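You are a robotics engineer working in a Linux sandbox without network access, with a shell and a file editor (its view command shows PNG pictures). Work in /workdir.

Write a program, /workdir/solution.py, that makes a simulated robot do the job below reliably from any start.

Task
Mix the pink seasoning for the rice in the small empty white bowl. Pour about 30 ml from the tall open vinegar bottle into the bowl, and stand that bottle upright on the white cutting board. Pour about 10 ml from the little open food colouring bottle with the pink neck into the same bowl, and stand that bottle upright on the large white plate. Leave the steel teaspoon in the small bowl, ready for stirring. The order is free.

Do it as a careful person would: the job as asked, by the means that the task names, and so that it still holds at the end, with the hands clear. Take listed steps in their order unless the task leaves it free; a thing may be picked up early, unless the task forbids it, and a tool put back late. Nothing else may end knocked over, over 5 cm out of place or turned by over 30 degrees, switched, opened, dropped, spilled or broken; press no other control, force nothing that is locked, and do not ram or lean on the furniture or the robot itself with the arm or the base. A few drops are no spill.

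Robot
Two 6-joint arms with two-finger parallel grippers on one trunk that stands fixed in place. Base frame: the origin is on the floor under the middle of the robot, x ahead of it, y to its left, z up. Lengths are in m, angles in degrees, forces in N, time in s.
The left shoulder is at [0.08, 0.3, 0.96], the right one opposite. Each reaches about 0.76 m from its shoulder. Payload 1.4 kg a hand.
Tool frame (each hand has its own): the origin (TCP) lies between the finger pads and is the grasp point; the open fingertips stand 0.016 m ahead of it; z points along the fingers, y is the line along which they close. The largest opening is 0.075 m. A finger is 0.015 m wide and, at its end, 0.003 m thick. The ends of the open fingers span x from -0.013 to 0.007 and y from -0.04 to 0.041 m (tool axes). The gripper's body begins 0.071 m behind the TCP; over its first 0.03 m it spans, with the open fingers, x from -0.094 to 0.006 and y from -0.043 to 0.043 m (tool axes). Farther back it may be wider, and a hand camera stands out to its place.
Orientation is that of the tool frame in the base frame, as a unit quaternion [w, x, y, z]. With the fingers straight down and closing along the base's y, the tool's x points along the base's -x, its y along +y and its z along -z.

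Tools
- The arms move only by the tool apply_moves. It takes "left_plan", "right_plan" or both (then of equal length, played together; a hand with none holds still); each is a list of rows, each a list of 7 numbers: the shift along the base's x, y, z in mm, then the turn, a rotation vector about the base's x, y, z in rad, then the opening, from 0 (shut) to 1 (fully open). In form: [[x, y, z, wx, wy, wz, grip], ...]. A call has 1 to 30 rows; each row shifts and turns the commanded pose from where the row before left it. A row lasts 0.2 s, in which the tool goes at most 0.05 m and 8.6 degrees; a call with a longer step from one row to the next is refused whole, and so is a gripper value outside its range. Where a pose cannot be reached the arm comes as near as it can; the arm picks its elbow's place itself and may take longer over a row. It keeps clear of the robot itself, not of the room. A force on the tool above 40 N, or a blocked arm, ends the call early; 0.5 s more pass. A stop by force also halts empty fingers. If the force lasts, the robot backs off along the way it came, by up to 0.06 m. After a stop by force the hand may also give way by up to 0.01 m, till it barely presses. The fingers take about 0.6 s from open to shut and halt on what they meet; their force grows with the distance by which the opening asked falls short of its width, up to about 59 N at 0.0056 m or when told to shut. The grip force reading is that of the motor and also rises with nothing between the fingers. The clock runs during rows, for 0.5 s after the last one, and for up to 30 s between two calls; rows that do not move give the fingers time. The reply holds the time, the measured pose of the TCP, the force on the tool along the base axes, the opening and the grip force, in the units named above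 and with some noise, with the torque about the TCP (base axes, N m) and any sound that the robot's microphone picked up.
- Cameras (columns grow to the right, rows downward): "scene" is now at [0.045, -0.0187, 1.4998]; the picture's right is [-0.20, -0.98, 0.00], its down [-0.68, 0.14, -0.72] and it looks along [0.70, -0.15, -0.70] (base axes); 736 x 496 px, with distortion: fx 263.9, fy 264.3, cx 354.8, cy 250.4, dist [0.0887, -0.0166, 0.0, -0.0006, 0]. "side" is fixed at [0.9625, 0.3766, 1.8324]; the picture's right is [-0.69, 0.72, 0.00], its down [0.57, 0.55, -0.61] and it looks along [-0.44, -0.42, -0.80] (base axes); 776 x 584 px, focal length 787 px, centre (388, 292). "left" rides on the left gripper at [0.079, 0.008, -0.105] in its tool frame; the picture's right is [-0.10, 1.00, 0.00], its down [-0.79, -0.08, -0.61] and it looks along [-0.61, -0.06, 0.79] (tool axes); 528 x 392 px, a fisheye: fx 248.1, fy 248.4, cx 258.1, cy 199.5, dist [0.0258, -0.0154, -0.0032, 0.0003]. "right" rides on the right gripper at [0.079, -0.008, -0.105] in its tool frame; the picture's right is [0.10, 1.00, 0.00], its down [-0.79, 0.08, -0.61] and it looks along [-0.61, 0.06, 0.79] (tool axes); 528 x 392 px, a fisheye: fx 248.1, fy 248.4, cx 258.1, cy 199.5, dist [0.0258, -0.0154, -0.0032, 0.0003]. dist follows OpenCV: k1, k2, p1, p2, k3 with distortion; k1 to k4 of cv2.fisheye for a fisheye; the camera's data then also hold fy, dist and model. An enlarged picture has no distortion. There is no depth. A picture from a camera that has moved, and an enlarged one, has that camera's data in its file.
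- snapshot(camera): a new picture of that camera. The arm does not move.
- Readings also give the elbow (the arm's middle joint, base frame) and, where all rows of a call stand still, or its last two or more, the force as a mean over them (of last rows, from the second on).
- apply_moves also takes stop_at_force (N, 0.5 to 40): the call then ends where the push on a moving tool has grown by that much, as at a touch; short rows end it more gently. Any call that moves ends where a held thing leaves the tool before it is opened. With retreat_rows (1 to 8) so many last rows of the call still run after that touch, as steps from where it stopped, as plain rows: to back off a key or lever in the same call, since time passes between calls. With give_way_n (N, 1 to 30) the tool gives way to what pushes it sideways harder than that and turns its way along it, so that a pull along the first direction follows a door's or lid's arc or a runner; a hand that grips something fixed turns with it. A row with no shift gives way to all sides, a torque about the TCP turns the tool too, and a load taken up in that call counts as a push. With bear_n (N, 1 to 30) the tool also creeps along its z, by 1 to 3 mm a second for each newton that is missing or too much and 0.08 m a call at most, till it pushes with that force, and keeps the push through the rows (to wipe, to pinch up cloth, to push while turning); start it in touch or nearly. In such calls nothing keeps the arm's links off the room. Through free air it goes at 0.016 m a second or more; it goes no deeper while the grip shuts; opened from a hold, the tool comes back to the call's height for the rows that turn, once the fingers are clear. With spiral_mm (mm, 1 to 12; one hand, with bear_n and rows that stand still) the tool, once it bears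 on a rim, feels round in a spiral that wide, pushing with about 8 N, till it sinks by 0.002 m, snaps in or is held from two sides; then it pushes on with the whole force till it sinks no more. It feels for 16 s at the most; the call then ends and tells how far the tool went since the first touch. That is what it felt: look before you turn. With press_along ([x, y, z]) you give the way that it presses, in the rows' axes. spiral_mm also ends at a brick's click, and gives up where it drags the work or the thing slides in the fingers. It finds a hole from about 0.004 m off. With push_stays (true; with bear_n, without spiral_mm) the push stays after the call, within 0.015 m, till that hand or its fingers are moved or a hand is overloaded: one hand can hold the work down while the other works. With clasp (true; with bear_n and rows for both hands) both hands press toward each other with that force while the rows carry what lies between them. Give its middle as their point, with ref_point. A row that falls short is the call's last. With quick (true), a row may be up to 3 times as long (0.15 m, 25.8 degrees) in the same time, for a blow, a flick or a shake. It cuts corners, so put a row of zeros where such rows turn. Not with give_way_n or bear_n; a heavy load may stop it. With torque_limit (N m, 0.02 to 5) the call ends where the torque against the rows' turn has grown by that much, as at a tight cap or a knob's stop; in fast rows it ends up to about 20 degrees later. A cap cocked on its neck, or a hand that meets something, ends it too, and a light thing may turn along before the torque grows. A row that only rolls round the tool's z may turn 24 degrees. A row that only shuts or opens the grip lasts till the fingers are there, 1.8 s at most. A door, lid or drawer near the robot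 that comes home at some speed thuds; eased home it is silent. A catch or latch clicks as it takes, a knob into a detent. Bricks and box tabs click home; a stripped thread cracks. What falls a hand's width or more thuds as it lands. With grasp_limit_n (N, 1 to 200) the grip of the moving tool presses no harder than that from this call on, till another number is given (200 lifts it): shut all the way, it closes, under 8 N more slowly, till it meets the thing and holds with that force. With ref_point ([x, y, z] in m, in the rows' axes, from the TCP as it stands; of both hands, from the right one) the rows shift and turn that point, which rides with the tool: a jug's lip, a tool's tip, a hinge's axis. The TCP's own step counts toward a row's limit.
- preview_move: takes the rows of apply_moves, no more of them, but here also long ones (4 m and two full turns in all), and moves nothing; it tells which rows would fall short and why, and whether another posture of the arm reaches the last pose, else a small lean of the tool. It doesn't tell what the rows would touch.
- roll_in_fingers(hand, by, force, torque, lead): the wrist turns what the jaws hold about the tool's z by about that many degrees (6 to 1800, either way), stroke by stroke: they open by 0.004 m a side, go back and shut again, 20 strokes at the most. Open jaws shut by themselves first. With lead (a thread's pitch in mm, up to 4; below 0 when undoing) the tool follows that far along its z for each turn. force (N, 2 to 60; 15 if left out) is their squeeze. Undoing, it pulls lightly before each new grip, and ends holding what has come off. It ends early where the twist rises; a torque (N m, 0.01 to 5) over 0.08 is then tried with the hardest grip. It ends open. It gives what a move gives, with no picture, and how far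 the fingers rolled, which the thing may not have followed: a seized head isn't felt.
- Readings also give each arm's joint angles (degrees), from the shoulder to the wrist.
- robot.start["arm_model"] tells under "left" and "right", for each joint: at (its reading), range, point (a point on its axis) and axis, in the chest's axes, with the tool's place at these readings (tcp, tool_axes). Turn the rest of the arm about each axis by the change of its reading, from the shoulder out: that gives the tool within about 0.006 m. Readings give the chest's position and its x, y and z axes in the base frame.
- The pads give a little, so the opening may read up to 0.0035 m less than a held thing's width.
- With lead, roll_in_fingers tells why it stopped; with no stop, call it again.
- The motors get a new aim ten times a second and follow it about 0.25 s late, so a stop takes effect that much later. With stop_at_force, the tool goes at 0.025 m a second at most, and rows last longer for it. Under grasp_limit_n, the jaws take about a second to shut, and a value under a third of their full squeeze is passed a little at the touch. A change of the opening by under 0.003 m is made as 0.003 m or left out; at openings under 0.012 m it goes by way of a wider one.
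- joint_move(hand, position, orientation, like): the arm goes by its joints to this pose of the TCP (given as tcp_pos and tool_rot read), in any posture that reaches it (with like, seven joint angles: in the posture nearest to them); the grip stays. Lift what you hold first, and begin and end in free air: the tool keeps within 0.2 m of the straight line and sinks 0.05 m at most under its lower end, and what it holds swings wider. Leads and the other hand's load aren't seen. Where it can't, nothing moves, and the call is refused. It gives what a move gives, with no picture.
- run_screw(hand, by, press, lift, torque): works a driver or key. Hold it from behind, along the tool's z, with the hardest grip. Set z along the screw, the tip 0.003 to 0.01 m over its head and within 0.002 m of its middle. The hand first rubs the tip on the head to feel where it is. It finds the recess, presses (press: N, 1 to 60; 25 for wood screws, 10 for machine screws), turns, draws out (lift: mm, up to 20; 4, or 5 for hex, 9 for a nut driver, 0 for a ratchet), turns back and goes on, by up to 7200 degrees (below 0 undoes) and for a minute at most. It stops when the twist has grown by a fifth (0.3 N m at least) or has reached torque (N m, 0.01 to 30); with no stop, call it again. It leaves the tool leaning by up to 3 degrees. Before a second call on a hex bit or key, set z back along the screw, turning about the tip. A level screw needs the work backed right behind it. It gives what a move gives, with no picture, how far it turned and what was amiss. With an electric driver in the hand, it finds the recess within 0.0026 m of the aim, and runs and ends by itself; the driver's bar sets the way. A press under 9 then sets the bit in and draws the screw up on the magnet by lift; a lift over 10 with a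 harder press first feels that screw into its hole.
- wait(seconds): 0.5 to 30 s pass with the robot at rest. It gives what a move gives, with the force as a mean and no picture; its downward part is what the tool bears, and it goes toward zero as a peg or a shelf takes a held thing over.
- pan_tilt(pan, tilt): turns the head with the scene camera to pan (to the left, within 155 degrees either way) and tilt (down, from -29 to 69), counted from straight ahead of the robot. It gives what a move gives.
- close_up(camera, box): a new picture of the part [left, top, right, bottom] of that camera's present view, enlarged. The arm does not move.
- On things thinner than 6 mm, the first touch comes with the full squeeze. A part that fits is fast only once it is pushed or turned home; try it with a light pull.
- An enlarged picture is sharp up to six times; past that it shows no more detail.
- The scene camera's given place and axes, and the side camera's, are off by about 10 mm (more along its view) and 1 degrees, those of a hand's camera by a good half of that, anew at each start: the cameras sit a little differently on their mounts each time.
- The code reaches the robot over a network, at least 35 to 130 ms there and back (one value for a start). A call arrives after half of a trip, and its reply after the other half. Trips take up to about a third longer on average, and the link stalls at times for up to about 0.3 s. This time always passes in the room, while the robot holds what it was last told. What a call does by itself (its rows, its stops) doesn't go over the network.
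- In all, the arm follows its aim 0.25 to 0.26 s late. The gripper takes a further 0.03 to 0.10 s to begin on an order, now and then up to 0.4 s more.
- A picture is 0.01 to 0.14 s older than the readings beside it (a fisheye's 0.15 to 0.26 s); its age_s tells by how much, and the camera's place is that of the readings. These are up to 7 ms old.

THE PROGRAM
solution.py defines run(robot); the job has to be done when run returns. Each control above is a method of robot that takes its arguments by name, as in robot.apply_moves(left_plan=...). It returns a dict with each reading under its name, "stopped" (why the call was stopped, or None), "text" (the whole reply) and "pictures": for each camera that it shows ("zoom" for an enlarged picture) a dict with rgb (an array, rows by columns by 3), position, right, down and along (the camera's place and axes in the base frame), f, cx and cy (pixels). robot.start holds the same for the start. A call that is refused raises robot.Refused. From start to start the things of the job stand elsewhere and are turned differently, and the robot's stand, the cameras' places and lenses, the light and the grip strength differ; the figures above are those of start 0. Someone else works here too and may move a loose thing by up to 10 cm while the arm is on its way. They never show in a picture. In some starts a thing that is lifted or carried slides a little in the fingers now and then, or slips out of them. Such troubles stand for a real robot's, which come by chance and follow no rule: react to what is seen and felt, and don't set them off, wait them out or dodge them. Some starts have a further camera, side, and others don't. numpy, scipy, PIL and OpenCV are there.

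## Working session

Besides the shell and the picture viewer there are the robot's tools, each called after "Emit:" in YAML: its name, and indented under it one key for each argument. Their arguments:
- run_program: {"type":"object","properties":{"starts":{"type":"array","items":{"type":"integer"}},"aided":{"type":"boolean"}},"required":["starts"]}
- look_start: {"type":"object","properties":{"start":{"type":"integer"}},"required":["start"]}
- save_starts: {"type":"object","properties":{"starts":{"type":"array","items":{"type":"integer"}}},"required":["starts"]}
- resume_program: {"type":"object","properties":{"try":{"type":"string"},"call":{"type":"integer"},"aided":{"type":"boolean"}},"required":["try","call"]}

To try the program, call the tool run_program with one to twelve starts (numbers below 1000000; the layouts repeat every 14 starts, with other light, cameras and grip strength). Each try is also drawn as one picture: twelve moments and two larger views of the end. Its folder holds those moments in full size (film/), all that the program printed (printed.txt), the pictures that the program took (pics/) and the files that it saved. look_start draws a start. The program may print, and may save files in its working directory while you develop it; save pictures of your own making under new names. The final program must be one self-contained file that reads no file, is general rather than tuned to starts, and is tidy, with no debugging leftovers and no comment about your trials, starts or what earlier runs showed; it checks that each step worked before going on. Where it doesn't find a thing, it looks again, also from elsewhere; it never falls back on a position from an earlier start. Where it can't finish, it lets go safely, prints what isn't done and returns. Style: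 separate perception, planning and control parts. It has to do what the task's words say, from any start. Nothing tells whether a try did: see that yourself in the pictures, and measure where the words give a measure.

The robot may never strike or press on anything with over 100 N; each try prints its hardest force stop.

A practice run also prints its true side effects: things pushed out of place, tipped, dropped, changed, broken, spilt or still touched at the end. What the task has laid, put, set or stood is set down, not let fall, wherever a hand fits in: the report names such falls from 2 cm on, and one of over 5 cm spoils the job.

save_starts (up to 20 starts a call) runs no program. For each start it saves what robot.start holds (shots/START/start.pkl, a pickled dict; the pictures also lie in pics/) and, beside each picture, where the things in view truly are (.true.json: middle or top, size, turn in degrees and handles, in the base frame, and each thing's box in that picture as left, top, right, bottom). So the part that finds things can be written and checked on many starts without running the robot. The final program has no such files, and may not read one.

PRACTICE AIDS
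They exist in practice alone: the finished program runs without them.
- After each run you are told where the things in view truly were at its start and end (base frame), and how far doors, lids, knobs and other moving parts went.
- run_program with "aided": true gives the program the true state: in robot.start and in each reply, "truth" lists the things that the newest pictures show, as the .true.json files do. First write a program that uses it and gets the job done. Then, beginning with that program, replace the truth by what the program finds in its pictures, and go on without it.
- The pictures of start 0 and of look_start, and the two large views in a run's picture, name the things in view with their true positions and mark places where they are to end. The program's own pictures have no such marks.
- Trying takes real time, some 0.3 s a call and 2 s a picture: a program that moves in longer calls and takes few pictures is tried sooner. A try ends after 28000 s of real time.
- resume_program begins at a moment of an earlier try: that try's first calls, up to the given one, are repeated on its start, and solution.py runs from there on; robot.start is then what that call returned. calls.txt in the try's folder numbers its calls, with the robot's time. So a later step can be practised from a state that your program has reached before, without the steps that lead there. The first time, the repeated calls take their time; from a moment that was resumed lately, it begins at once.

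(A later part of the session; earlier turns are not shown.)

Emit:
run_program:
  starts: [333,334,335,336,337,338,339,340,341,342,343,344]

```text
start 333: the program ran to its end; ended at 416 s after 259 calls; force stops 0; side effects: none; picture: runs/070_start333/film.png
truly, at the start (base frame, m): rice vinegar bottle middle [0.574, -0.292, 0.999], turned 67.0 degrees; small rice bowl middle [0.528, 0.059, 0.93], turned 39.0 degrees; board top [0.765, 0.08, 0.911], turned -88.0 degrees; food colouring bottle middle [0.383, 0.19, 0.943], turned -17.0 degrees; serving plate top [0.52, 0.32, 0.906], turned -90.0 degrees; teaspoon middle [0.39, 0.041, 0.907], turned 111.0 degrees; vinegar cap middle [0.5, -0.3, 0.908], turned -90.0 degrees; serving plate middle [0.52, 0.32, 0.91], turned -90.0 degrees; right unit drawer middle [0.577, -0.2, 0.78], slid to 0.0 (shut 0.0, open 0.475); colouring cap middle [0.6, 0.43, 0.908], turned -90.0 degrees; right middle cupboard door middle [0.379, 0.276, 0.51], turned to 0.0 degrees (shut 0.0, open 108.0)
truly, at the end (base frame, m): rice vinegar bottle middle [0.715, -0.003, 1.01], turned 121.0 degrees; small rice bowl middle [0.528, 0.059, 0.93], turned 39.0 degrees; board top [0.765, 0.08, 0.911], turned -89.0 degrees; food colouring bottle middle [0.535, 0.329, 0.949], turned -2.0 degrees; serving plate top [0.52, 0.32, 0.906], turned -90.0 degrees; teaspoon middle [0.558, 0.032, 0.951], turned 144.0 degrees
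truly, parts that move: right unit drawer slides from 0 (shut) to 475 (open) mm: 0 at the start, 0 to 0 on the way, 0 at the end; right middle cupboard door turns from 0 (shut) to 108 (open) degrees: 0 at the start, 0 to 0 on the way, 0 at the end; lunch box catch turns from 0 (shut) to 100 (open) degrees: 0 at the start, 0 to 0 on the way, 0 at the end; lunch box lid turns from 0 (shut) to 105 (open) degrees: -0 at the start, -0 to -0 on the way, -0 at the end
Done: 9.4 of 10 ml colouring poured
Done: colouring bottle on the plate
Done: 33.9 of 30 ml vinegar poured
Done: vinegar bottle on the board
Done: spoon in the bowl

start 334: the program ran to its end; ended at 422 s after 242 calls; force stops 0; side effects: none; picture: runs/070_start334/film.png
truly, at the start (base frame, m): rice vinegar bottle middle [0.55, -0.15, 0.999], turned 102.0 degrees; small rice bowl middle [0.595, -0.03, 0.93], turned 105.0 degrees; board top [0.815, -0.02, 0.911], turned -88.0 degrees; food colouring bottle middle [0.473, 0.054, 0.943], turned 7.0 degrees; serving plate top [0.487, 0.229, 0.906], turned -104.0 degrees; teaspoon middle [0.409, -0.114, 0.907], turned 89.0 degrees; serving plate middle [0.487, 0.229, 0.91], turned -104.0 degrees; vinegar cap middle [0.55, -0.4, 0.908], turned -90.0 degrees; right unit drawer middle [0.627, -0.3, 0.78], slid to 0.0 (shut 0.0, open 0.475); colouring cap middle [0.65, 0.33, 0.908], turned -90.0 degrees; right middle cupboard door middle [0.429, 0.176, 0.51], turned to 0.0 degrees (shut 0.0, open 108.0)
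truly, at the end (base frame, m): rice vinegar bottle middle [0.759, -0.117, 1.01], turned 73.0 degrees; small rice bowl middle [0.595, -0.03, 0.93], turned 106.0 degrees; board top [0.815, -0.02, 0.911], turned -88.0 degrees; food colouring bottle middle [0.494, 0.227, 0.949], turned 31.0 degrees; serving plate top [0.487, 0.229, 0.906], turned -104.0 degrees; teaspoon middle [0.619, 0.003, 0.952], turned -128.0 degrees
truly, parts that move: right unit drawer slides from 0 (shut) to 475 (open) mm: 0 at the start, 0 to 0 on the way, 0 at the end; right middle cupboard door turns from 0 (shut) to 108 (open) degrees: 0 at the start, 0 to 0 on the way, 0 at the end; lunch box catch turns from 0 (shut) to 100 (open) degrees: 0 at the start, 0 to 0 on the way, 0 at the end
Done: 10.6 of 10 ml colouring poured
Done: colouring bottle on the plate
Done: 31.8 of 30 ml vinegar poured
Done: vinegar bottle on the board
Done: spoon in the bowl

start 335: the program ran to its end; ended at 529 s after 296 calls; force stops 0; side effects: none; picture: runs/070_start335/film.png
truly, at the start (base frame, m): rice vinegar bottle middle [0.384, -0.239, 0.999], turned 55.0 degrees; small rice bowl middle [0.527, -0.084, 0.93], turned -21.0 degrees; board top [0.765, 0.03, 0.911], turned -88.0 degrees; food colouring bottle middle [0.574, 0.077, 0.943], turned 134.0 degrees; serving plate top [0.52, 0.27, 0.906], turned -90.0 degrees; teaspoon middle [0.392, -0.083, 0.907], turned 90.0 degrees; vinegar cap middle [0.5, -0.35, 0.908], turned -90.0 degrees; serving plate middle [0.52, 0.27, 0.91], turned -90.0 degrees; colouring cap middle [0.6, 0.38, 0.908], turned -90.0 degrees; right unit drawer middle [0.577, -0.25, 0.78], slid to 0.0 (shut 0.0, open 0.475); right middle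 cupboard door middle [0.379, 0.226, 0.51], turned to 0.0 degrees (shut 0.0, open 108.0)
truly, at the end (base frame, m): rice vinegar bottle middle [0.683, 0.087, 1.01], turned 91.0 degrees; small rice bowl middle [0.527, -0.084, 0.93], turned -21.0 degrees; board top [0.765, 0.03, 0.911], turned -89.0 degrees; food colouring bottle middle [0.527, 0.261, 0.949], turned 128.0 degrees; serving plate top [0.52, 0.27, 0.906], turned -90.0 degrees; teaspoon middle [0.534, -0.119, 0.949], turned 119.0 degrees
truly, parts that move: right unit drawer slides from 0 (shut) to 475 (open) mm: 0 at the start, 0 to 0 on the way, 0 at the end; right middle cupboard door turns from 0 (shut) to 108 (open) degrees: 0 at the start, 0 to 0 on the way, 0 at the end; lunch box catch turns from 0 (shut) to 100 (open) degrees: 0 at the start, 0 to 0 on the way, 0 at the end
Trying again: the board is not seen where it was
Trying again: the fingers have missed the spoon
Done: 9.8 of 10 ml colouring poured
Done: colouring bottle on the plate
Done: 29.5 of 30 ml vinegar poured
Done: vinegar bottle on the board
Done: spoon in the bowl

start 336: the program ran to its end; ended at 437 s after 254 calls; force stops 0; side effects: none; picture: runs/070_start336/film.png
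truly, at the start (base frame, m): rice vinegar bottle middle [0.629, -0.229, 0.999], turned -92.0 degrees; small rice bowl middle [0.502, -0.042, 0.93], turned 126.0 degrees; board top [0.815, -0.02, 0.911], turned -88.0 degrees; food colouring bottle middle [0.62, -0.039, 0.943], turned -17.0 degrees; serving plate top [0.57, 0.22, 0.906], turned -90.0 degrees; teaspoon middle [0.452, -0.214, 0.907], turned -162.0 degrees; vinegar cap middle [0.55, -0.4, 0.908], turned -90.0 degrees; serving plate middle [0.57, 0.22, 0.91], turned -90.0 degrees; right unit drawer middle [0.627, -0.3, 0.78], slid to 0.0 (shut 0.0, open 0.475); colouring cap middle [0.65, 0.33, 0.908], turned -90.0 degrees; right middle cupboard door middle [0.429, 0.176, 0.51], turned to 0.0 degrees (shut 0.0, open 108.0)
truly, at the end (base frame, m): rice vinegar bottle middle [0.752, -0.096, 1.01], turned -98.0 degrees; small rice bowl middle [0.502, -0.042, 0.93], turned 126.0 degrees; board top [0.815, -0.02, 0.911], turned -88.0 degrees; food colouring bottle middle [0.575, 0.22, 0.949], turned 12.0 degrees; serving plate top [0.57, 0.22, 0.906], turned -90.0 degrees; teaspoon middle [0.533, -0.033, 0.949], turned -151.0 degrees; vinegar cap middle [0.55, -0.4, 0.908], turned -90.0 degrees
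truly, parts that move: right unit drawer slides from 0 (shut) to 475 (open) mm: 0 at the start, 0 to 0 on the way, 0 at the end; right middle cupboard door turns from 0 (shut) to 108 (open) degrees: 0 at the start, 0 to 0 on the way, 0 at the end; lunch box catch turns from 0 (shut) to 100 (open) degrees: 0 at the start, 0 to 0 on the way, 0 at the end
Trying again: the right arm has stopped in row 2 (right hand): the arm was blocked; the commanded pose is now the measured one
Done: 9.7 of 10 ml colouring poured
Done: colouring bottle on the plate
Done: 32.8 of 30 ml vinegar poured
Done: vinegar bottle on the board
Done: spoon in the bowl

start 337: the program ran to its end; ended at 439 s after 263 calls; force stops 0; side effects: none; picture: runs/070_start337/film.png
truly, at the start (base frame, m): rice vinegar bottle middle [0.526, -0.28, 0.999], turned 117.0 degrees; small rice bowl middle [0.552, -0.116, 0.93], turned 173.0 degrees; board top [0.765, -0.07, 0.911], turned -88.0 degrees; food colouring bottle middle [0.42, 0.016, 0.943], turned 169.0 degrees; serving plate top [0.435, 0.205, 0.906], turned 89.0 degrees; teaspoon middle [0.379, -0.257, 0.907], turned 92.0 degrees; serving plate middle [0.435, 0.205, 0.91], turned 89.0 degrees; vinegar cap middle [0.5, -0.45, 0.908], turned -90.0 degrees; right unit drawer middle [0.577, -0.35, 0.78], slid to 0.0 (shut 0.0, open 0.475); colouring cap middle [0.6, 0.28, 0.908], turned -90.0 degrees; left middle cupboard door middle [0.379, 0.574, 0.51], turned to 0.0 degrees (shut 0.0, open 108.0)
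truly, at the end (base frame, m): rice vinegar bottle middle [0.714, -0.169, 1.01], turned 97.0 degrees; small rice bowl middle [0.552, -0.116, 0.93], turned 173.0 degrees; board top [0.765, -0.07, 0.911], turned -89.0 degrees; food colouring bottle middle [0.426, 0.2, 0.949], turned -174.0 degrees; serving plate top [0.435, 0.205, 0.906], turned 89.0 degrees; teaspoon middle [0.588, -0.112, 0.95], turned 170.0 degrees; vinegar cap middle [0.5, -0.45, 0.908], turned -90.0 degrees
truly, parts that move: right unit drawer slides from 0 (shut) to 475 (open) mm: 0 at the start, 0 to 0 on the way, 0 at the end; left middle cupboard door turns from 0 (shut) to 108 (open) degrees: 0 at the start, 0 to 0 on the way, 0 at the end; lunch box catch turns from 0 (shut) to 100 (open) degrees: 0 at the start, 0 to 0 on the way, 0 at the end
Done: 8.9 of 10 ml colouring poured
Done: colouring bottle on the plate
Done: 34.9 of 30 ml vinegar poured
Done: vinegar bottle on the board
Done: spoon in the bowl

start 338: the program ran to its end; ended at 397 s after 235 calls; force stops 0; side effects: none; picture: runs/070_start338/film.png
truly, at the start (base frame, m): rice vinegar bottle middle [0.568, -0.224, 0.999], turned -75.0 degrees; small rice bowl middle [0.529, -0.008, 0.93], turned -125.0 degrees; board top [0.765, 0.03, 0.911], turned -88.0 degrees; food colouring bottle middle [0.482, 0.126, 0.943], turned 71.0 degrees; serving plate top [0.52, 0.27, 0.906], turned -90.0 degrees; teaspoon middle [0.372, 0.066, 0.907], turned -75.0 degrees; serving plate middle [0.52, 0.27, 0.91], turned -90.0 degrees; vinegar cap middle [0.5, -0.35, 0.908], turned -90.0 degrees; right unit drawer middle [0.577, -0.25, 0.78], slid to 0.0 (shut 0.0, open 0.475); colouring cap middle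 [0.6, 0.38, 0.908], turned -90.0 degrees; right middle cupboard door middle [0.379, 0.226, 0.51], turned to 0.0 degrees (shut 0.0, open 108.0)
truly, at the end (base frame, m): rice vinegar bottle middle [0.701, -0.076, 1.01], turned -59.0 degrees; small rice bowl middle [0.529, -0.008, 0.93], turned -125.0 degrees; board top [0.765, 0.03, 0.911], turned -89.0 degrees; food colouring bottle middle [0.527, 0.263, 0.949], turned 108.0 degrees; serving plate top [0.52, 0.27, 0.906], turned -90.0 degrees; teaspoon middle [0.542, 0.025, 0.95], turned -100.0 degrees
truly, parts that move: right unit drawer slides from 0 (shut) to 475 (open) mm: 0 at the start, 0 to 0 on the way, 0 at the end; right middle cupboard door turns from 0 (shut) to 108 (open) degrees: 0 at the start, 0 to 0 on the way, 0 at the end; lunch box catch turns from 0 (shut) to 100 (open) degrees: 0 at the start, 0 to 0 on the way, 0 at the end; lunch box lid turns from 0 (shut) to 105 (open) degrees: -0 at the start, -0 to -0 on the way, -0 at the end
Done: 10.3 of 10 ml colouring poured
Done: colouring bottle on the plate
Done: 30.6 of 30 ml vinegar poured
Done: vinegar bottle on the board
Done: spoon in the bowl

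start 339: the program ran to its end; ended at 431 s after 250 calls; force stops 0; side effects: none; picture: runs/070_start339/film.png
truly, at the start (base frame, m): rice vinegar bottle middle [0.547, -0.33, 0.999], turned -12.0 degrees; small rice bowl middle [0.524, -0.128, 0.93], turned 158.0 degrees; board top [0.765, -0.02, 0.911], turned -88.0 degrees; food colouring bottle middle [0.546, 0.04, 0.943], turned -7.0 degrees; serving plate top [0.445, 0.232, 0.906], turned 112.0 degrees; teaspoon middle [0.418, -0.164, 0.907], turned -89.0 degrees; serving plate middle [0.445, 0.232, 0.91], turned 112.0 degrees; vinegar cap middle [0.5, -0.4, 0.908], turned -90.0 degrees; right unit drawer middle [0.577, -0.3, 0.78], slid to 0.0 (shut 0.0, open 0.475); colouring cap middle [0.6, 0.33, 0.908], turned -90.0 degrees; right middle cupboard door middle [0.379, 0.176, 0.51], turned to 0.0 degrees (shut 0.0, open 108.0)
truly, at the end (base frame, m): rice vinegar bottle middle [0.715, -0.122, 1.01], turned 25.0 degrees; small rice bowl middle [0.524, -0.128, 0.93], turned 158.0 degrees; board top [0.765, -0.02, 0.911], turned -89.0 degrees; food colouring bottle middle [0.44, 0.216, 0.949], turned 34.0 degrees; serving plate top [0.445, 0.232, 0.906], turned 112.0 degrees; teaspoon middle [0.559, -0.125, 0.949], turned -157.0 degrees; vinegar cap middle [0.5, -0.4, 0.908], turned -90.0 degrees
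truly, parts that move: right unit drawer slides from 0 (shut) to 475 (open) mm: 0 at the start, 0 to 0 on the way, 0 at the end; right middle cupboard door turns from 0 (shut) to 108 (open) degrees: 0 at the start, 0 to 0 on the way, 0 at the end; lunch box catch turns from 0 (shut) to 100 (open) degrees: 0 at the start, 0 to 0 on the way, 0 at the end
NOT done: 12.8 of 10 ml colouring poured
Done: colouring bottle on the plate
Done: 32.8 of 30 ml vinegar poured
Done: vinegar bottle on the board
Done: spoon in the bowl

start 340: the program ran to its end; ended at 473 s after 277 calls; force stops 0; side effects: none; picture: runs/070_start340/film.png
truly, at the start (base frame, m): rice vinegar bottle middle [0.692, -0.32, 0.999], turned 90.0 degrees; small rice bowl middle [0.57, -0.035, 0.93], turned 4.0 degrees; board top [0.815, -0.02, 0.911], turned -88.0 degrees; food colouring bottle middle [0.425, 0.054, 0.943], turned 75.0 degrees; serving plate top [0.487, 0.273, 0.906], turned -20.0 degrees; teaspoon middle [0.507, -0.195, 0.907], turned -1.0 degrees; serving plate middle [0.487, 0.273, 0.91], turned -20.0 degrees; vinegar cap middle [0.55, -0.4, 0.908], turned -90.0 degrees; right unit drawer middle [0.627, -0.3, 0.78], slid to 0.0 (shut 0.0, open 0.475); colouring cap middle [0.65, 0.33, 0.908], turned -90.0 degrees; right middle cupboard door middle [0.429, 0.176, 0.51], turned to 0.0 degrees (shut 0.0, open 108.0)
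truly, at the end (base frame, m): rice vinegar bottle middle [0.736, -0.148, 1.01], turned 116.0 degrees; small rice bowl middle [0.57, -0.035, 0.93], turned 4.0 degrees; board top [0.815, -0.02, 0.911], turned -88.0 degrees; food colouring bottle middle [0.493, 0.27, 0.949], turned 106.0 degrees; serving plate top [0.487, 0.273, 0.906], turned -20.0 degrees; teaspoon middle [0.574, -0.076, 0.952], turned 90.0 degrees
truly, parts that move: right unit drawer slides from 0 (shut) to 475 (open) mm: 0 at the start, 0 to 0 on the way, 0 at the end; right middle cupboard door turns from 0 (shut) to 108 (open) degrees: 0 at the start, 0 to 0 on the way, 0 at the end; lunch box catch turns from 0 (shut) to 100 (open) degrees: 0 at the start, 0 to 0 on the way, 0 at the end; lunch box lid turns from 0 (shut) to 105 (open) degrees: -0 at the start, -0 to -0 on the way, -0 at the end
Trying again: the spoon has gone from under the hand
Done: 10.3 of 10 ml colouring poured
Done: colouring bottle on the plate
Done: 30.2 of 30 ml vinegar poured
Done: vinegar bottle on the board
Done: spoon in the bowl

start 341: the program ran to its end; ended at 782 s after 413 calls; force stops 0; side effects: none; picture: runs/070_start341/film.png
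truly, at the start (base frame, m): rice vinegar bottle middle [0.44, -0.271, 0.999], turned 11.0 degrees; small rice bowl middle [0.537, -0.008, 0.93], turned -87.0 degrees; board top [0.765, 0.03, 0.911], turned -88.0 degrees; food colouring bottle middle [0.579, 0.129, 0.943], turned 61.0 degrees; serving plate top [0.52, 0.27, 0.906], turned -90.0 degrees; teaspoon middle [0.393, -0.082, 0.907], turned -143.0 degrees; vinegar cap middle [0.5, -0.35, 0.908], turned -90.0 degrees; serving plate middle [0.52, 0.27, 0.91], turned -90.0 degrees; colouring cap middle [0.6, 0.38, 0.908], turned -90.0 degrees; right unit drawer middle [0.577, -0.25, 0.78], slid to 0.0 (shut 0.0, open 0.475); right middle cupboard door middle [0.379, 0.226, 0.51], turned to 0.0 degrees (shut 0.0, open 108.0)
truly, at the end (base frame, m): rice vinegar bottle middle [0.713, 0.077, 1.01], turned 38.0 degrees; small rice bowl middle [0.537, -0.008, 0.93], turned -87.0 degrees; board top [0.765, 0.03, 0.911], turned -89.0 degrees; food colouring bottle middle [0.519, 0.265, 0.949], turned 68.0 degrees; serving plate top [0.52, 0.27, 0.906], turned -90.0 degrees; teaspoon middle [0.564, 0.01, 0.949], turned -145.0 degrees
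truly, parts that move: right unit drawer slides from 0 (shut) to 475 (open) mm: 0 at the start, 0 to 0 on the way, 0 at the end; right middle cupboard door turns from 0 (shut) to 108 (open) degrees: 0 at the start, 0 to 0 on the way, 0 at the end
Done: 9.7 of 10 ml colouring poured
Done: colouring bottle on the plate
Done: 28.3 of 30 ml vinegar poured
Done: vinegar bottle on the board
Done: spoon in the bowl

start 342: the program ran to its end; ended at 386 s after 229 calls; force stops 0; side effects: none; picture: runs/070_start342/film.png
truly, at the start (base frame, m): rice vinegar bottle middle [0.582, -0.207, 0.999], turned -82.0 degrees; small rice bowl middle [0.521, -0.063, 0.93], turned 21.0 degrees; board top [0.765, 0.03, 0.911], turned -88.0 degrees; food colouring bottle middle [0.563, 0.077, 0.943], turned -152.0 degrees; serving plate top [0.428, 0.366, 0.906], turned 75.0 degrees; teaspoon middle [0.385, 0.074, 0.907], turned 97.0 degrees; vinegar cap middle [0.5, -0.35, 0.908], turned -90.0 degrees; serving plate middle [0.428, 0.366, 0.91], turned 75.0 degrees; right unit drawer middle [0.577, -0.25, 0.78], slid to 0.0 (shut 0.0, open 0.475); colouring cap middle [0.6, 0.38, 0.908], turned -90.0 degrees
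truly, at the end (base frame, m): rice vinegar bottle middle [0.705, -0.073, 1.01], turned -60.0 degrees; small rice bowl middle [0.521, -0.063, 0.93], turned 21.0 degrees; board top [0.765, 0.03, 0.911], turned -89.0 degrees; food colouring bottle middle [0.442, 0.362, 0.949], turned -107.0 degrees; serving plate top [0.428, 0.366, 0.906], turned 75.0 degrees; teaspoon middle [0.544, -0.095, 0.951], turned 134.0 degrees; serving plate middle [0.428, 0.366, 0.91], turned 75.0 degrees
truly, parts that move: right unit drawer slides from 0 (shut) to 475 (open) mm: 0 at the start, 0 to 0 on the way, 0 at the end; lunch box catch turns from 0 (shut) to 100 (open) degrees: 0 at the start, 0 to 0 on the way, 0 at the end; lunch box lid turns from 0 (shut) to 105 (open) degrees: -0 at the start, -0 to -0 on the way, -0 at the end; right middle cupboard door turns from 0 (shut) to 108 (open) degrees: 0 at the start, 0 to 0 on the way, 0 at the end
Done: 9.7 of 10 ml colouring poured
Done: colouring bottle on the plate
Done: 27.0 of 30 ml vinegar poured
Done: vinegar bottle on the board
Done: spoon in the bowl

start 343: the program ran to its end; ended at 839 s after 474 calls; force stops 0; side effects: none; picture: runs/070_start343/film.png
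truly, at the start (base frame, m): rice vinegar bottle middle [0.687, -0.268, 0.999], turned 53.0 degrees; small rice bowl middle [0.563, -0.138, 0.93], turned 70.0 degrees; board top [0.815, -0.02, 0.911], turned -88.0 degrees; food colouring bottle middle [0.648, 0.002, 0.943], turned -78.0 degrees; serving plate top [0.488, 0.258, 0.906], turned 174.0 degrees; teaspoon middle [0.414, -0.032, 0.907], turned -98.0 degrees; serving plate middle [0.488, 0.258, 0.91], turned 174.0 degrees; vinegar cap middle [0.55, -0.4, 0.908], turned -90.0 degrees; right unit drawer middle [0.627, -0.3, 0.78], slid to 0.0 (shut 0.0, open 0.475); colouring cap middle [0.65, 0.33, 0.908], turned -90.0 degrees; right middle cupboard door middle [0.429, 0.176, 0.51], turned to 0.0 degrees (shut 0.0, open 108.0)
truly, at the end (base frame, m): rice vinegar bottle middle [0.748, 0.095, 1.01], turned 118.0 degrees; small rice bowl middle [0.563, -0.138, 0.93], turned 70.0 degrees; board top [0.815, -0.02, 0.911], turned -89.0 degrees; food colouring bottle middle [0.485, 0.267, 0.949], turned -51.0 degrees; serving plate top [0.488, 0.258, 0.906], turned 174.0 degrees; teaspoon middle [0.593, -0.12, 0.949], turned -166.0 degrees
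truly, parts that move: right unit drawer slides from 0 (shut) to 475 (open) mm: 0 at the start, 0 to 0 on the way, 0 at the end; right middle cupboard door turns from 0 (shut) to 108 (open) degrees: 0 at the start, 0 to 0 on the way, 0 at the end; lunch box catch turns from 0 (shut) to 100 (open) degrees: 0 at the start, 0 to 0 on the way, 0 at the end; lunch box lid turns from 0 (shut) to 105 (open) degrees: -0 at the start, -0 to -0 on the way, -0 at the end
Trying again: the colouring is not quite where it was expected
Trying again: the spoon has gone from under the hand
Trying again: the spoon is not where it was
Done: 9.1 of 10 ml colouring poured
Done: colouring bottle on the plate
Done: 30.3 of 30 ml vinegar poured
Done: vinegar bottle on the board
Done: spoon in the bowl

start 344: the program ran to its end; ended at 484 s after 284 calls; force stops 0; side effects: spilled 31 ml or g; something was spilt; picture: runs/070_start344/film.png
truly, at the start (base frame, m): rice vinegar bottle middle [0.44, -0.178, 0.999], turned -157.0 degrees; small rice bowl middle [0.524, -0.049, 0.93], turned 66.0 degrees; board top [0.765, 0.03, 0.911], turned -88.0 degrees; food colouring bottle middle [0.584, 0.116, 0.943], turned 26.0 degrees; serving plate top [0.468, 0.379, 0.906], turned -95.0 degrees; teaspoon middle [0.41, -0.05, 0.907], turned -90.0 degrees; vinegar cap middle [0.5, -0.35, 0.908], turned -90.0 degrees; serving plate middle [0.468, 0.379, 0.91], turned -95.0 degrees; right unit drawer middle [0.577, -0.25, 0.78], slid to 0.0 (shut 0.0, open 0.475); colouring cap middle [0.6, 0.38, 0.908], turned -90.0 degrees; right middle cupboard door middle [0.379, 0.226, 0.51], turned to 0.0 degrees (shut 0.0, open 108.0)
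truly, at the end (base frame, m): rice vinegar bottle middle [0.716, 0.087, 1.01], turned -134.0 degrees; small rice bowl middle [0.534, -0.065, 0.93], turned 58.0 degrees; board top [0.765, 0.03, 0.911], turned -89.0 degrees; food colouring bottle middle [0.474, 0.374, 0.949], turned 54.0 degrees; serving plate top [0.468, 0.379, 0.906], turned -95.0 degrees; teaspoon middle [0.566, -0.06, 0.949], turned 179.0 degrees; serving plate middle [0.468, 0.379, 0.91], turned -95.0 degrees
truly, parts that move: right unit drawer slides from 0 (shut) to 475 (open) mm: 0 at the start, 0 to 0 on the way, 0 at the end; right middle cupboard door turns from 0 (shut) to 108 (open) degrees: 0 at the start, 0 to 0 on the way, 0 at the end
Trying again: the spoon has gone from under the hand
Trying again: the bowl is not seen where it was
Done: 10.9 of 10 ml colouring poured
Done: colouring bottle on the plate
Done: 31.1 of 30 ml vinegar poured
Done: vinegar bottle on the board
Done: spoon in the bowl
```

```bash
cd /workdir; ls runs | tail -30; cat runs/070_start344/printed.txt; cat runs/070_start344/calls.txt | tail -80
```

```text
065_start105
065_start106
065_start11
066_start106
067_start106
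068_start106
069_start200
069_start201
069_start202
069_start203
069_start204
069_start205
069_start206
069_start207
069_start208
069_start209
069_start210
069_start211
070_start333
070_start334
070_start335
070_start336
070_start337
070_start338
070_start339
070_start340
070_start341
070_start342
070_start343
070_start344
Trying again: the spoon has gone from under the hand
Trying again: the bowl is not seen where it was
Done: 10.9 of 10 ml colouring poured
Done: colouring bottle on the plate
Done: 31.1 of 30 ml vinegar poured
Done: vinegar bottle on the board
Done: spoon in the bowl
205 339.2 s close_up
206 339.2 s close_up
207 339.3 s close_up
208 339.4 s close_up
209 346.1 s close_up
210 346.2 s close_up
211 354.6 s apply_moves
212 360.4 s apply_moves
213 361.2 s apply_moves
214 361.2 s close_up
215 361.8 s close_up
216 361.8 s close_up
217 364.6 s apply_moves
218 365.5 s apply_moves
219 365.6 s snapshot
220 367.5 s apply_moves
221 368.5 s apply_moves
222 370.6 s apply_moves
223 371.6 s apply_moves
224 371.6 s close_up
225 373.7 s apply_moves
226 374.6 s apply_moves
227 374.7 s snapshot
228 375.6 s apply_moves
229 377.4 s apply_moves
230 383.6 s apply_moves
231 383.6 s close_up
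232 383.7 s close_up
233 390.1 s close_up
234 390.2 s close_up
235 398.6 s apply_moves
236 404.1 s apply_moves
237 404.8 s apply_moves
238 405.8 s apply_moves
239 406.7 s apply_moves
240 406.8 s close_up
241 408.2 s apply_moves
242 409.1 s apply_moves
243 410.1 s apply_moves
244 410.1 s close_up
245 412.5 s apply_moves
246 413.5 s apply_moves
247 414.4 s apply_moves
248 414.5 s snapshot
249 416.5 s apply_moves
250 417.4 s apply_moves
251 418.4 s apply_moves
252 420.3 s apply_moves
253 421.3 s apply_moves
254 421.3 s close_up
255 422.8 s apply_moves
256 422.9 s close_up
257 425.4 s apply_moves
258 426.3 s apply_moves
259 426.3 s snapshot
260 428.3 s apply_moves
261 429.3 s apply_moves
262 430.4 s apply_moves
263 431.5 s wait
264 434.2 s apply_moves
265 440.1 s apply_moves
266 441.0 s apply_moves
267 442.0 s apply_moves
268 442.0 s close_up
269 448.7 s apply_moves
270 451.1 s apply_moves
271 451.1 s close_up
272 451.1 s close_up
273 460.9 s apply_moves
274 463.3 s apply_moves
275 464.2 s apply_moves
276 464.3 s close_up
277 465.7 s apply_moves
278 467.2 s apply_moves
279 468.4 s apply_moves
280 471.0 s apply_moves
281 476.8 s apply_moves
282 476.9 s close_up
283 476.9 s close_up
284 484.4 s close_up
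```

```bash
cd /workdir; ls runs/070_start344 runs/070_start344/film; ls runs/070_start344/pics | grep png | tail -70 | tr '\n' ' '; cat dev/parts/50_job.py
```

```text
runs/070_start344:
calls.txt
film
film.png
pics
printed.txt
solution.py

runs/070_start344/film:
00_0s.png
01_22s.png
02_38s.png
03_65s.png
04_96s.png
05_124s.png
06_168s.png
07_204s.png
08_263s.png
09_333s.png
10_399s.png
11_484s.png
130_zoom.png 136_zoom.png 140_zoom.png 143_zoom.png 146_left.png 152_left.png 153_zoom.png 156_zoom.png 159_left.png 163_zoom.png 164_left.png 167_zoom.png 169_zoom.png 170_left.png 174_zoom.png 175_left.png 178_zoom.png 179_left.png 183_zoom.png 184_left.png 187_zoom.png 188_left.png 192_zoom.png 193_left.png 196_zoom.png 198_zoom.png 199_left.png 203_zoom.png 205_zoom.png 206_left.png 209_zoom.png 212_zoom.png 213_left.png 216_zoom.png 218_zoom.png 219_left.png 223_zoom.png 224_left.png 230_left.png 235_zoom.png 236_zoom.png 237_zoom.png 238_zoom.png 239_zoom.png 240_zoom.png 241_zoom.png 242_zoom.png 247_zoom.png 248_zoom.png 249_zoom.png 252_right.png 257_zoom.png 261_right.png 265_zoom.png 266_zoom.png 267_zoom.png 268_zoom.png 275_zoom.png 279_zoom.png 283_left.png 290_zoom.png 292_zoom.png 295_left.png 304_zoom.png 308_zoom.png 309_zoom.png 313_zoom.png 320_zoom.png 321_zoom.png 322_zoom.png # ======================================================================================
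# The job
# ======================================================================================

MOST_TRIES, MOST_POURS = 12, 30
LEAST_POOL = 5.0


class Job:
    def __init__(self, robot):
        self.link = Link(robot)
        self.arms = {hand: Arm(self.link, hand) for hand in HANDS}
        self.cameras = {}
        self.scene = Scene(self.link)
        self.dosings = {name: Dosing(bottle) for name, bottle in BOTTLES.items()}
        self.finished = set()
        self.spoon_taken = False
        self.spoon_missed = 0  # how often a hand has not seen the spoon where the scene camera did

    def run(self):
        if self.persist(self.get_ready):
            self.persist(self.serve, COLOURING)
        if self.content() > LEAST_POOL:  # the clear vinegar and the spoon show only in a coloured pool
            self.persist(self.serve, VINEGAR)
            if not self.holder():
                self.persist(self.add_spoon)
            for bottle in (COLOURING, VINEGAR):
                if bottle.name in self.finished and not self.scene.on_goal(bottle):
                    self.finished.remove(bottle.name)
                    self.persist(self.serve, bottle)
        self.report()

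    def persist(self, step, *arguments):
        """Repeats a step until it finds its work done. Tells whether it did."""
        for _ in range(MOST_TRIES):
            try:
                if step(*arguments):
                    return True
            except Setback as setback:
                print(f"Trying again: {setback}")
            except Exception as reason:  # whatever ends the step, nothing is left hanging in a hand
                print(f"Cannot go on: {reason!r}")
                break
        print(f"Giving up on the step {step.__name__}")
        self.let_go_of_everything()
        return False

    def content(self):
        return sum(dosing.poured for dosing in self.dosings.values())

    def report(self):
        def tell(done, what):
            print(f"{'Done' if done else 'NOT done'}: {what}")

        for name, bottle in BOTTLES.items():
            dosing = self.dosings[name]
            right = dosing.near_enough and not dosing.too_much
            tell(right, f"{dosing.poured:.1f} of {bottle.dose:.0f} ml {name} poured")
            tell(name in self.finished, f"{name} bottle on the {bottle.goal}")
        tell("spoon" in self.finished, "spoon in the bowl")

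    # ---- getting about and looking ----

    def planner(self, arm):
        return Planner(arm.hand, arm.as_read, self.scene.for_hand(arm.hand), place(self.scene.wide.pose))

    def holder(self):
        return next((arm for arm in self.arms.values() if arm.load), None)

    def other(self, arm):
        return next(other for other in self.arms.values() if other is not arm)

    def go(self, arm, goal):
        corners = self.planner(arm).route(arm.aim, goal, max(arm.width(), 0.01), arm.load)
        arm.travel(corners, STEADY if arm.load else BRISK)

    def park(self):
        for arm in self.arms.values():
            if norm(place(arm.aim) - place(park_pose(arm.hand))) > 0.05:
                self.go(arm, park_pose(arm.hand))

    def get_ready(self):
        """Takes the hands out of the view, and calibrates their cameras on the fingertips."""
        for hand, arm in self.arms.items():
            arm.move(shift(z=max(COUNTER + 0.115 - arm.aim[2, 3], 0)) @ arm.aim, BRISK)
            arm.travel(joints_for(hand, np.array([arm.aim, park_pose(hand)]))[0], BRISK)
        for hand, arm in self.arms.items():
            camera = self.cameras[hand] = HandCamera(self.link, arm)
            for aside in (0, 15, -15):
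                arm.move(park_pose(hand) @ turn(X, aside))
                views, widths = [], []
                for width in (OPENING, 0.03):
                    arm.set_fingers(width)
                    self.link.wait(0.5)
                    views.append(camera.look_at_fingertips())
                    widths.append(arm.width())
                if camera.calibrate(views, widths):
                    break
        self.scene.turn_head(*HEAD_POSES[0])
        return True

    def survey(self, *needed):
        """Parks the arms and finds the things anew; the needed ones from elsewhere too, if it must."""
        self.park()
        held = self.holder().load.name if self.holder() else None
        names = [name for name in CLEAR if name != held]
        needed = [name for name in names if name in ("board", "plate", "bowl", *needed)]
        unseen = self.scene.update(self.scene.overview(), names)
        missing = [name for name in needed if name in unseen]
        if missing:
            for head in (*HEAD_POSES[1:], HEAD_POSES[0]):
                self.scene.turn_head(*head)
                missing = missing and self.scene.update(self.scene.overview(), missing)
        if missing and not held and "board" in self.scene.things:
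            missing = self.search_by_hand(missing)
        if missing and not held:
            self.scene.change_camera()
        if missing:
            raise Setback(f"not found: {', '.join(missing)}")

    def search_by_hand(self, missing):
        for hand, arm in self.arms.items():
            for lookout in self.planner(arm).lookouts():
                if missing:
                    self.go(arm, lookout)
                    view = self.cameras[hand].room_view()[0]
                    view.pose = inv(self.scene.offset(hand)) @ view.pose
                    missing = self.scene.update(view, missing, area_round(lookout, 0.13))
            self.park()
        return missing

    # ---- bottles ----

    def serve(self, bottle):
        """Takes a bottle through one grip: pours its dose if that is still due, and stands it down."""
        self.survey(*BOTTLES)
        dosing, arm = self.dosings[bottle.name], self.holder()
        if arm and arm.load.name != bottle.name:
            self.put(arm)
            return False
        if not dosing.closed:
            self.scene.bowl_in_full_view()
            dosing.note(self.measure_pool(dosing))
        pours = not dosing.near_enough
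        if not (arm or pours) and self.scene.on_goal(bottle):
            dosing.closed = True
            self.finished.add(bottle.name)
            return True
        if not arm:
            planners = {hand: self.planner(arm) for hand, arm in self.arms.items()}
            errand = plan_errand(planners, bottle, pours)
            if not np.isfinite(errand.cost):
                return self.clear_away(VINEGAR if bottle is COLOURING else COLOURING, planners)
            arm = self.pick(errand)
            if pours and not errand.pours:
                self.put(arm, taker=self.other(arm))
                return False
        if pours:
            self.dose(arm, bottle, dosing)
        self.put(arm, taker=None if dosing.near_enough else arm)
        return False

    def clear_away(self, bottle, planners):
        """Stands a bottle that is in the way on its goal."""
        errand = plan_errand(planners, bottle, to_pour=False)
        if not np.isfinite(errand.cost) or self.scene.on_goal(bottle):
            raise Setback("no grip can be reached")
        self.put(self.pick(errand))
        return False

    def pick(self, errand):
        """Comes in on a bottle, correcting the aim by the hand's camera, and lifts it."""
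        arm, load, stand = self.arms[errand.hand], errand.load, errand.stand
        bottle = BOTTLES[load.name]
        arm.set_fingers(load.opening, grasp_limit_n=200)
        self.go(arm, load.tool_for(stand_off(stand, STATIONS[0])))
        try:
            for distance in STATIONS:
                arm.move(load.tool_for(stand_off(stand, distance)), STEADY if distance else GENTLE)
                arm.settle()
                stand = self.sight(arm, bottle, stand, first=distance == STATIONS[0])
            arm.move(load.tool_for(stand), GENTLE)
            load.hold = centred(inv(arm.pose()) @ stand, bottle)
            arm.set_fingers(0, grasp_limit_n=bottle.squeeze)
            self.link.wait(0.5)
            if abs(arm.width() - load.width) > 0.006:
                raise Setback(f"the fingers have missed the {bottle.name} bottle")
            arm.load = load
            arm.lift(bottle.weight, HOVER)
            self.check_hold(arm)
            if not load.secure:
                raise Setback(f"the {bottle.name} bottle has slid in the fingers")
        except Setback:
            if arm.holds():
                self.check_hold(arm)
                self.set_down(arm, stand)
            else:
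                self.let_go(arm, load, stand)
            raise
        return arm

    def sight(self, arm, bottle, stand, first):
        """Where a standing bottle is for this hand. It also shows how the hand is truly turned."""
        seen = self.cameras[arm.hand].bottle(bottle, inv(arm.pose()) @ stand, False, 0.045 if first else 0.02)
        if not first and apart(arm.pose() @ seen @ shift(z=bottle.stripes[1]), stand) > 0.011:
            raise Setback(f"the {bottle.name} bottle is not where it was just seen")
        arm.learn(place(seen), stand[2, 3], seen[:3, 2])
        found = shift(*place(arm.pose() @ seen)) @ turn(Z, heading(stand[:3, 0]))
        self.scene.agree(arm.hand, bottle.name, found)
        return found

    def check_hold(self, arm):
        """Looks at how a bottle sits in the fingers. Tells whether it has slipped, and goes by the new hold."""
        load, bottle = arm.load, BOTTLES[arm.load.name]
        if not arm.holds():
            raise Setback(f"the {load.name} bottle has slipped out of the fingers")
        try:
            hold = centred(self.cameras[arm.hand].bottle(bottle, load.hold, held=True), bottle)
        except Setback:
            load.secure = False
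            return False
        slid, turned = slip_between(load.hold, hold)
        load.secure = load.secure and is_secure(hold, bottle)
        if slid < 0.003 and turned < 1.2:
            return False
        load.hold = hold
        return True

    def dose(self, arm, bottle, dosing):
        """Pours in short goes and measures the pool after each. Ends early if it needs a new grip."""
        load, planner, pour = arm.load, self.planner(arm), None
        for _ in range(MOST_POURS):
            if dosing.on_target or not load.secure:
                return
            if dosing.angles[arm.hand] > POUR_END + 5:
                raise GiveUp(f"no more {bottle.name} comes out")
            if pour:
                self.tip(arm, pour, dosing.angles[arm.hand])
                dosing.advance(arm.hand, dosing.note(self.measure_pool(dosing)))
            else:
                cost, pour = planner.pour(bottle, load)
                if not np.isfinite(cost):
                    return
                self.scene.check_unmoved("bowl")
                self.go(arm, load.tool_for(pour.pose(POUR_REST)))
                dosing.note(self.measure_pool(dosing))
                self.tip(arm, pour, POUR_READY)
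                dosing.back_off(arm.hand, 3.5)
            if self.check_hold(arm):
                dosing.back_off(arm.hand, 0.7)
                pour = planner.adapted(pour, load)

    @staticmethod
    def tip(arm, pour, angle):
        """Tips the bottle over the bowl to the angle for a moment, and back to rest."""
        def sweep(start, end, pace):
            return paced(lambda t: arm.load.tool_for(pour.pose(start + (end - start) * t)), pace)

        try:
            arm.follow(np.concatenate([sweep(POUR_REST, angle - 5, (0.08, 14)), sweep(angle - 5, angle, (0.03, 5))]))
            arm.trim()
        finally:
            arm.follow(sweep(min(tilt(arm.aim @ arm.load.hold), angle), POUR_REST, (0.10, 20)))

    def measure_pool(self, dosing):
        """The bowl's content. After a change or a doubtful look, it lets the liquid settle and looks again."""
        known = (dosing.before or 0) + dosing.poured
        for look in range(4):
            volume = self.scene.pool()
            if volume is not None and (abs(volume - known) < 1 or look and volume > 0.7 * known - 6):
                return volume
            self.link.wait(1.5)
        raise Setback("the pool in the bowl is not in clear view")

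    def find_place(self, arm, taker):
        """A pose in which to leave the bottle, and the arm that is to take it on from there.

        If it has turned in the fingers, it may have to lean for the hand to clear the counter.
        """
        planner, bottle = self.planner(arm), BOTTLES[arm.load.name]
        for lean in LEANS:
            leaning = shift(bottle.radius) @ turn(Y, lean) @ shift(-bottle.radius)
            load = replace(arm.load, hold=arm.load.hold @ inv(leaning))
            for next_arm in (taker, None if taker else self.other(arm)):
                cost, stand = (planner.put_for(self.planner(next_arm), bottle, load) if next_arm
                               else planner.put(bottle, load))
                if np.isfinite(cost):
                    return stand @ leaning, next_arm
        raise Setback(f"no place for the {bottle.name} bottle can be reached")

    def put(self, arm, taker=None):
        """Stands the bottle on its goal, or on the counter for an arm to take it up again."""
        load, bottle = arm.load, BOTTLES[arm.load.name]
        stand, next_arm = self.find_place(arm, taker)
        self.go(arm, load.tool_for(shift(z=HOVER) @ stand))
        arm.settle()
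        if not next_arm:
            self.scene.check_unmoved(bottle.goal)
        if self.check_hold(arm):
            return self.put(arm, taker)
        self.set_down(arm, stand)

    def set_down(self, arm, stand):
        """Lowers the bottle until it stands, and lets go only if it will stay upright."""
        load = arm.load
        for _ in range(3):
            if not arm.lower_to_touch(load.tool_for(stand)):
                raise Setback(f"the {load.name} bottle meets no ground")
            arm.unload()
            self.check_hold(arm)
            if tilt(arm.pose() @ load.hold) < max(tilt(stand) + 3, 6):
                break
            arm.move(load.tool_for(shift(z=0.01) @ stand), GENTLE, weight=BOTTLES[load.name].weight)
            arm.settle()
        self.scene.things[load.name] = inv(self.scene.offset(arm.hand)) @ stand
        self.let_go(arm, load, stand)

    @staticmethod
    def let_go(arm, load, stand):
        """Opens the fingers and draws the hand back from a standing bottle."""
        arm.load = None
        arm.set_fingers(load.opening, grasp_limit_n=200)
        away = place(stand_off(stand, STATIONS[0])) - place(stand)
        still_to_go = 1 - min(apart(arm.aim, load.tool_for(stand)) / norm(away[:2]), 1)
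        arm.move(shift(*away * still_to_go) @ arm.aim, weight=0.0)

    # ---- spoon ----

    def add_spoon(self):
        arm = self.holder()
        self.survey()
        if not (arm and arm.holds()):
            if self.spoon_taken and self.scene.spoon_in_bowl(self.content()):
                self.finished.add("spoon")
                return True
            self.survey("spoon")
            if self.spoon_missed > 1:
                self.search_by_hand(["spoon"])
            arm = self.take_spoon()
        self.lay_spoon(arm)
        return False

    def take_spoon(self):
        options = [(*self.planner(arm).take_spoon(), arm) for arm in self.arms.values()]
        cost, load, arm = min(options, key=lambda option: option[0])
        if not np.isfinite(cost):
            raise Setback("no grip on the spoon can be reached")
        planner = self.planner(arm)
        spoon, lookouts = planner.things["spoon"], planner.spoon_lookouts(load, self.cameras[arm.hand].wide)
        arm.set_fingers(load.opening, grasp_limit_n=200)
        self.go(arm, spoon @ lookouts[0])
        try:
            for _ in range(2):  # the first touch tells the counter's height, which sharpens the second look
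                spoon = self.sight_spoon(arm, spoon, lookouts)
                arm.move(shift(z=0.03) @ load.tool_for(spoon))
                arm.settle()
                if scoop_is_missing(self.cameras[arm.hand].room_view()[0], spoon):
                    raise Setback("the spoon has gone from under the hand")
                if not arm.lower_to_touch(load.tool_for(spoon)):
                    raise Setback("the fingertips meet no counter")
                tips = place(shift(*grid((-0.005, 0.006), np.array([-0.5, 0.5]) * arm.width()), 0.016))
                lowest = tips[carry(arm.pose(), tips)[:, 2].argmin()]
                if abs(carry(arm.pose(), lowest[None])[0, 2] - COUNTER) > 0.03:
                    raise Setback("the fingertips have met something else than the counter")
                arm.learn(lowest, COUNTER)
            arm.set_fingers(0)
            self.link.wait(0.5)
            load.hold, arm.load, self.spoon_taken = inv(arm.pose()) @ spoon, load, True
        except Setback:
            arm.set_fingers(load.opening)
            raise
        finally:
            arm.move(shift(z=SPOON_HOVER) @ load.tool_for(spoon), GENTLE)
        if not arm.holds():
            raise Setback("the fingers have missed the spoon")
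        return arm

    def sight_spoon(self, arm, expected, lookouts):
        for lookout in lookouts:
            arm.move(expected @ lookout)
            arm.settle()
            spoon = self.cameras[arm.hand].spoon(expected)
            if spoon is not None:
                self.scene.scoop = spoon
                if apart(spoon, expected) > apart(end_for_end(spoon), expected):
                    raise Setback("the spoon lies the other way round")
                self.scene.agree(arm.hand, "spoon", spoon)
                return spoon
        self.spoon_missed += 1
        raise Setback("the spoon is not where it was")

    def lay_spoon(self, arm):
        cost, pose = self.planner(arm).lay(arm.load)
        if not np.isfinite(cost):
            raise Setback("the bowl cannot be reached with the spoon")
        self.bring_spoon(arm, pose)
        self.scene.check_unmoved("bowl")
        self.release_spoon(arm, pose)

    def bring_spoon(self, arm, pose):
        self.go(arm, shift(z=SPOON_HOVER) @ arm.load.tool_for(pose))
        arm.settle()

    def release_spoon(self, arm, pose):
        if not arm.holds():
            raise Setback("the spoon has slipped out of the fingers")
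        arm.move(shift(z=0.02) @ arm.load.tool_for(pose))
        arm.settle()
        arm.move(shift(z=-0.002) @ arm.load.tool_for(pose), GENTLE)
        arm.load = None
        self.scene.things["spoon"] = inv(self.scene.offset(arm.hand)) @ pose
        arm.set_fingers(0.024)
        arm.move(shift(z=SPOON_HOVER) @ arm.aim, GENTLE)

    # ---- when a step cannot be finished ----

    def let_go_of_everything(self):
        """Puts what is held back on the counter, and takes the hands away."""
        for _ in range(3):
            try:
                arm = self.holder()
                if arm and arm.holds():
                    self.put_back(arm)
                return self.park()
            except Exception as trouble:
                print(f"While letting go: {trouble!r}")

    def put_back(self, arm):
        if arm.load.name in BOTTLES:
            self.put(arm, taker=arm)
        else:
            pose = self.planner(arm).things["spoon"]
            self.bring_spoon(arm, pose)
            self.release_spoon(arm, pose)


def run(robot):
    Job(robot).run()
```

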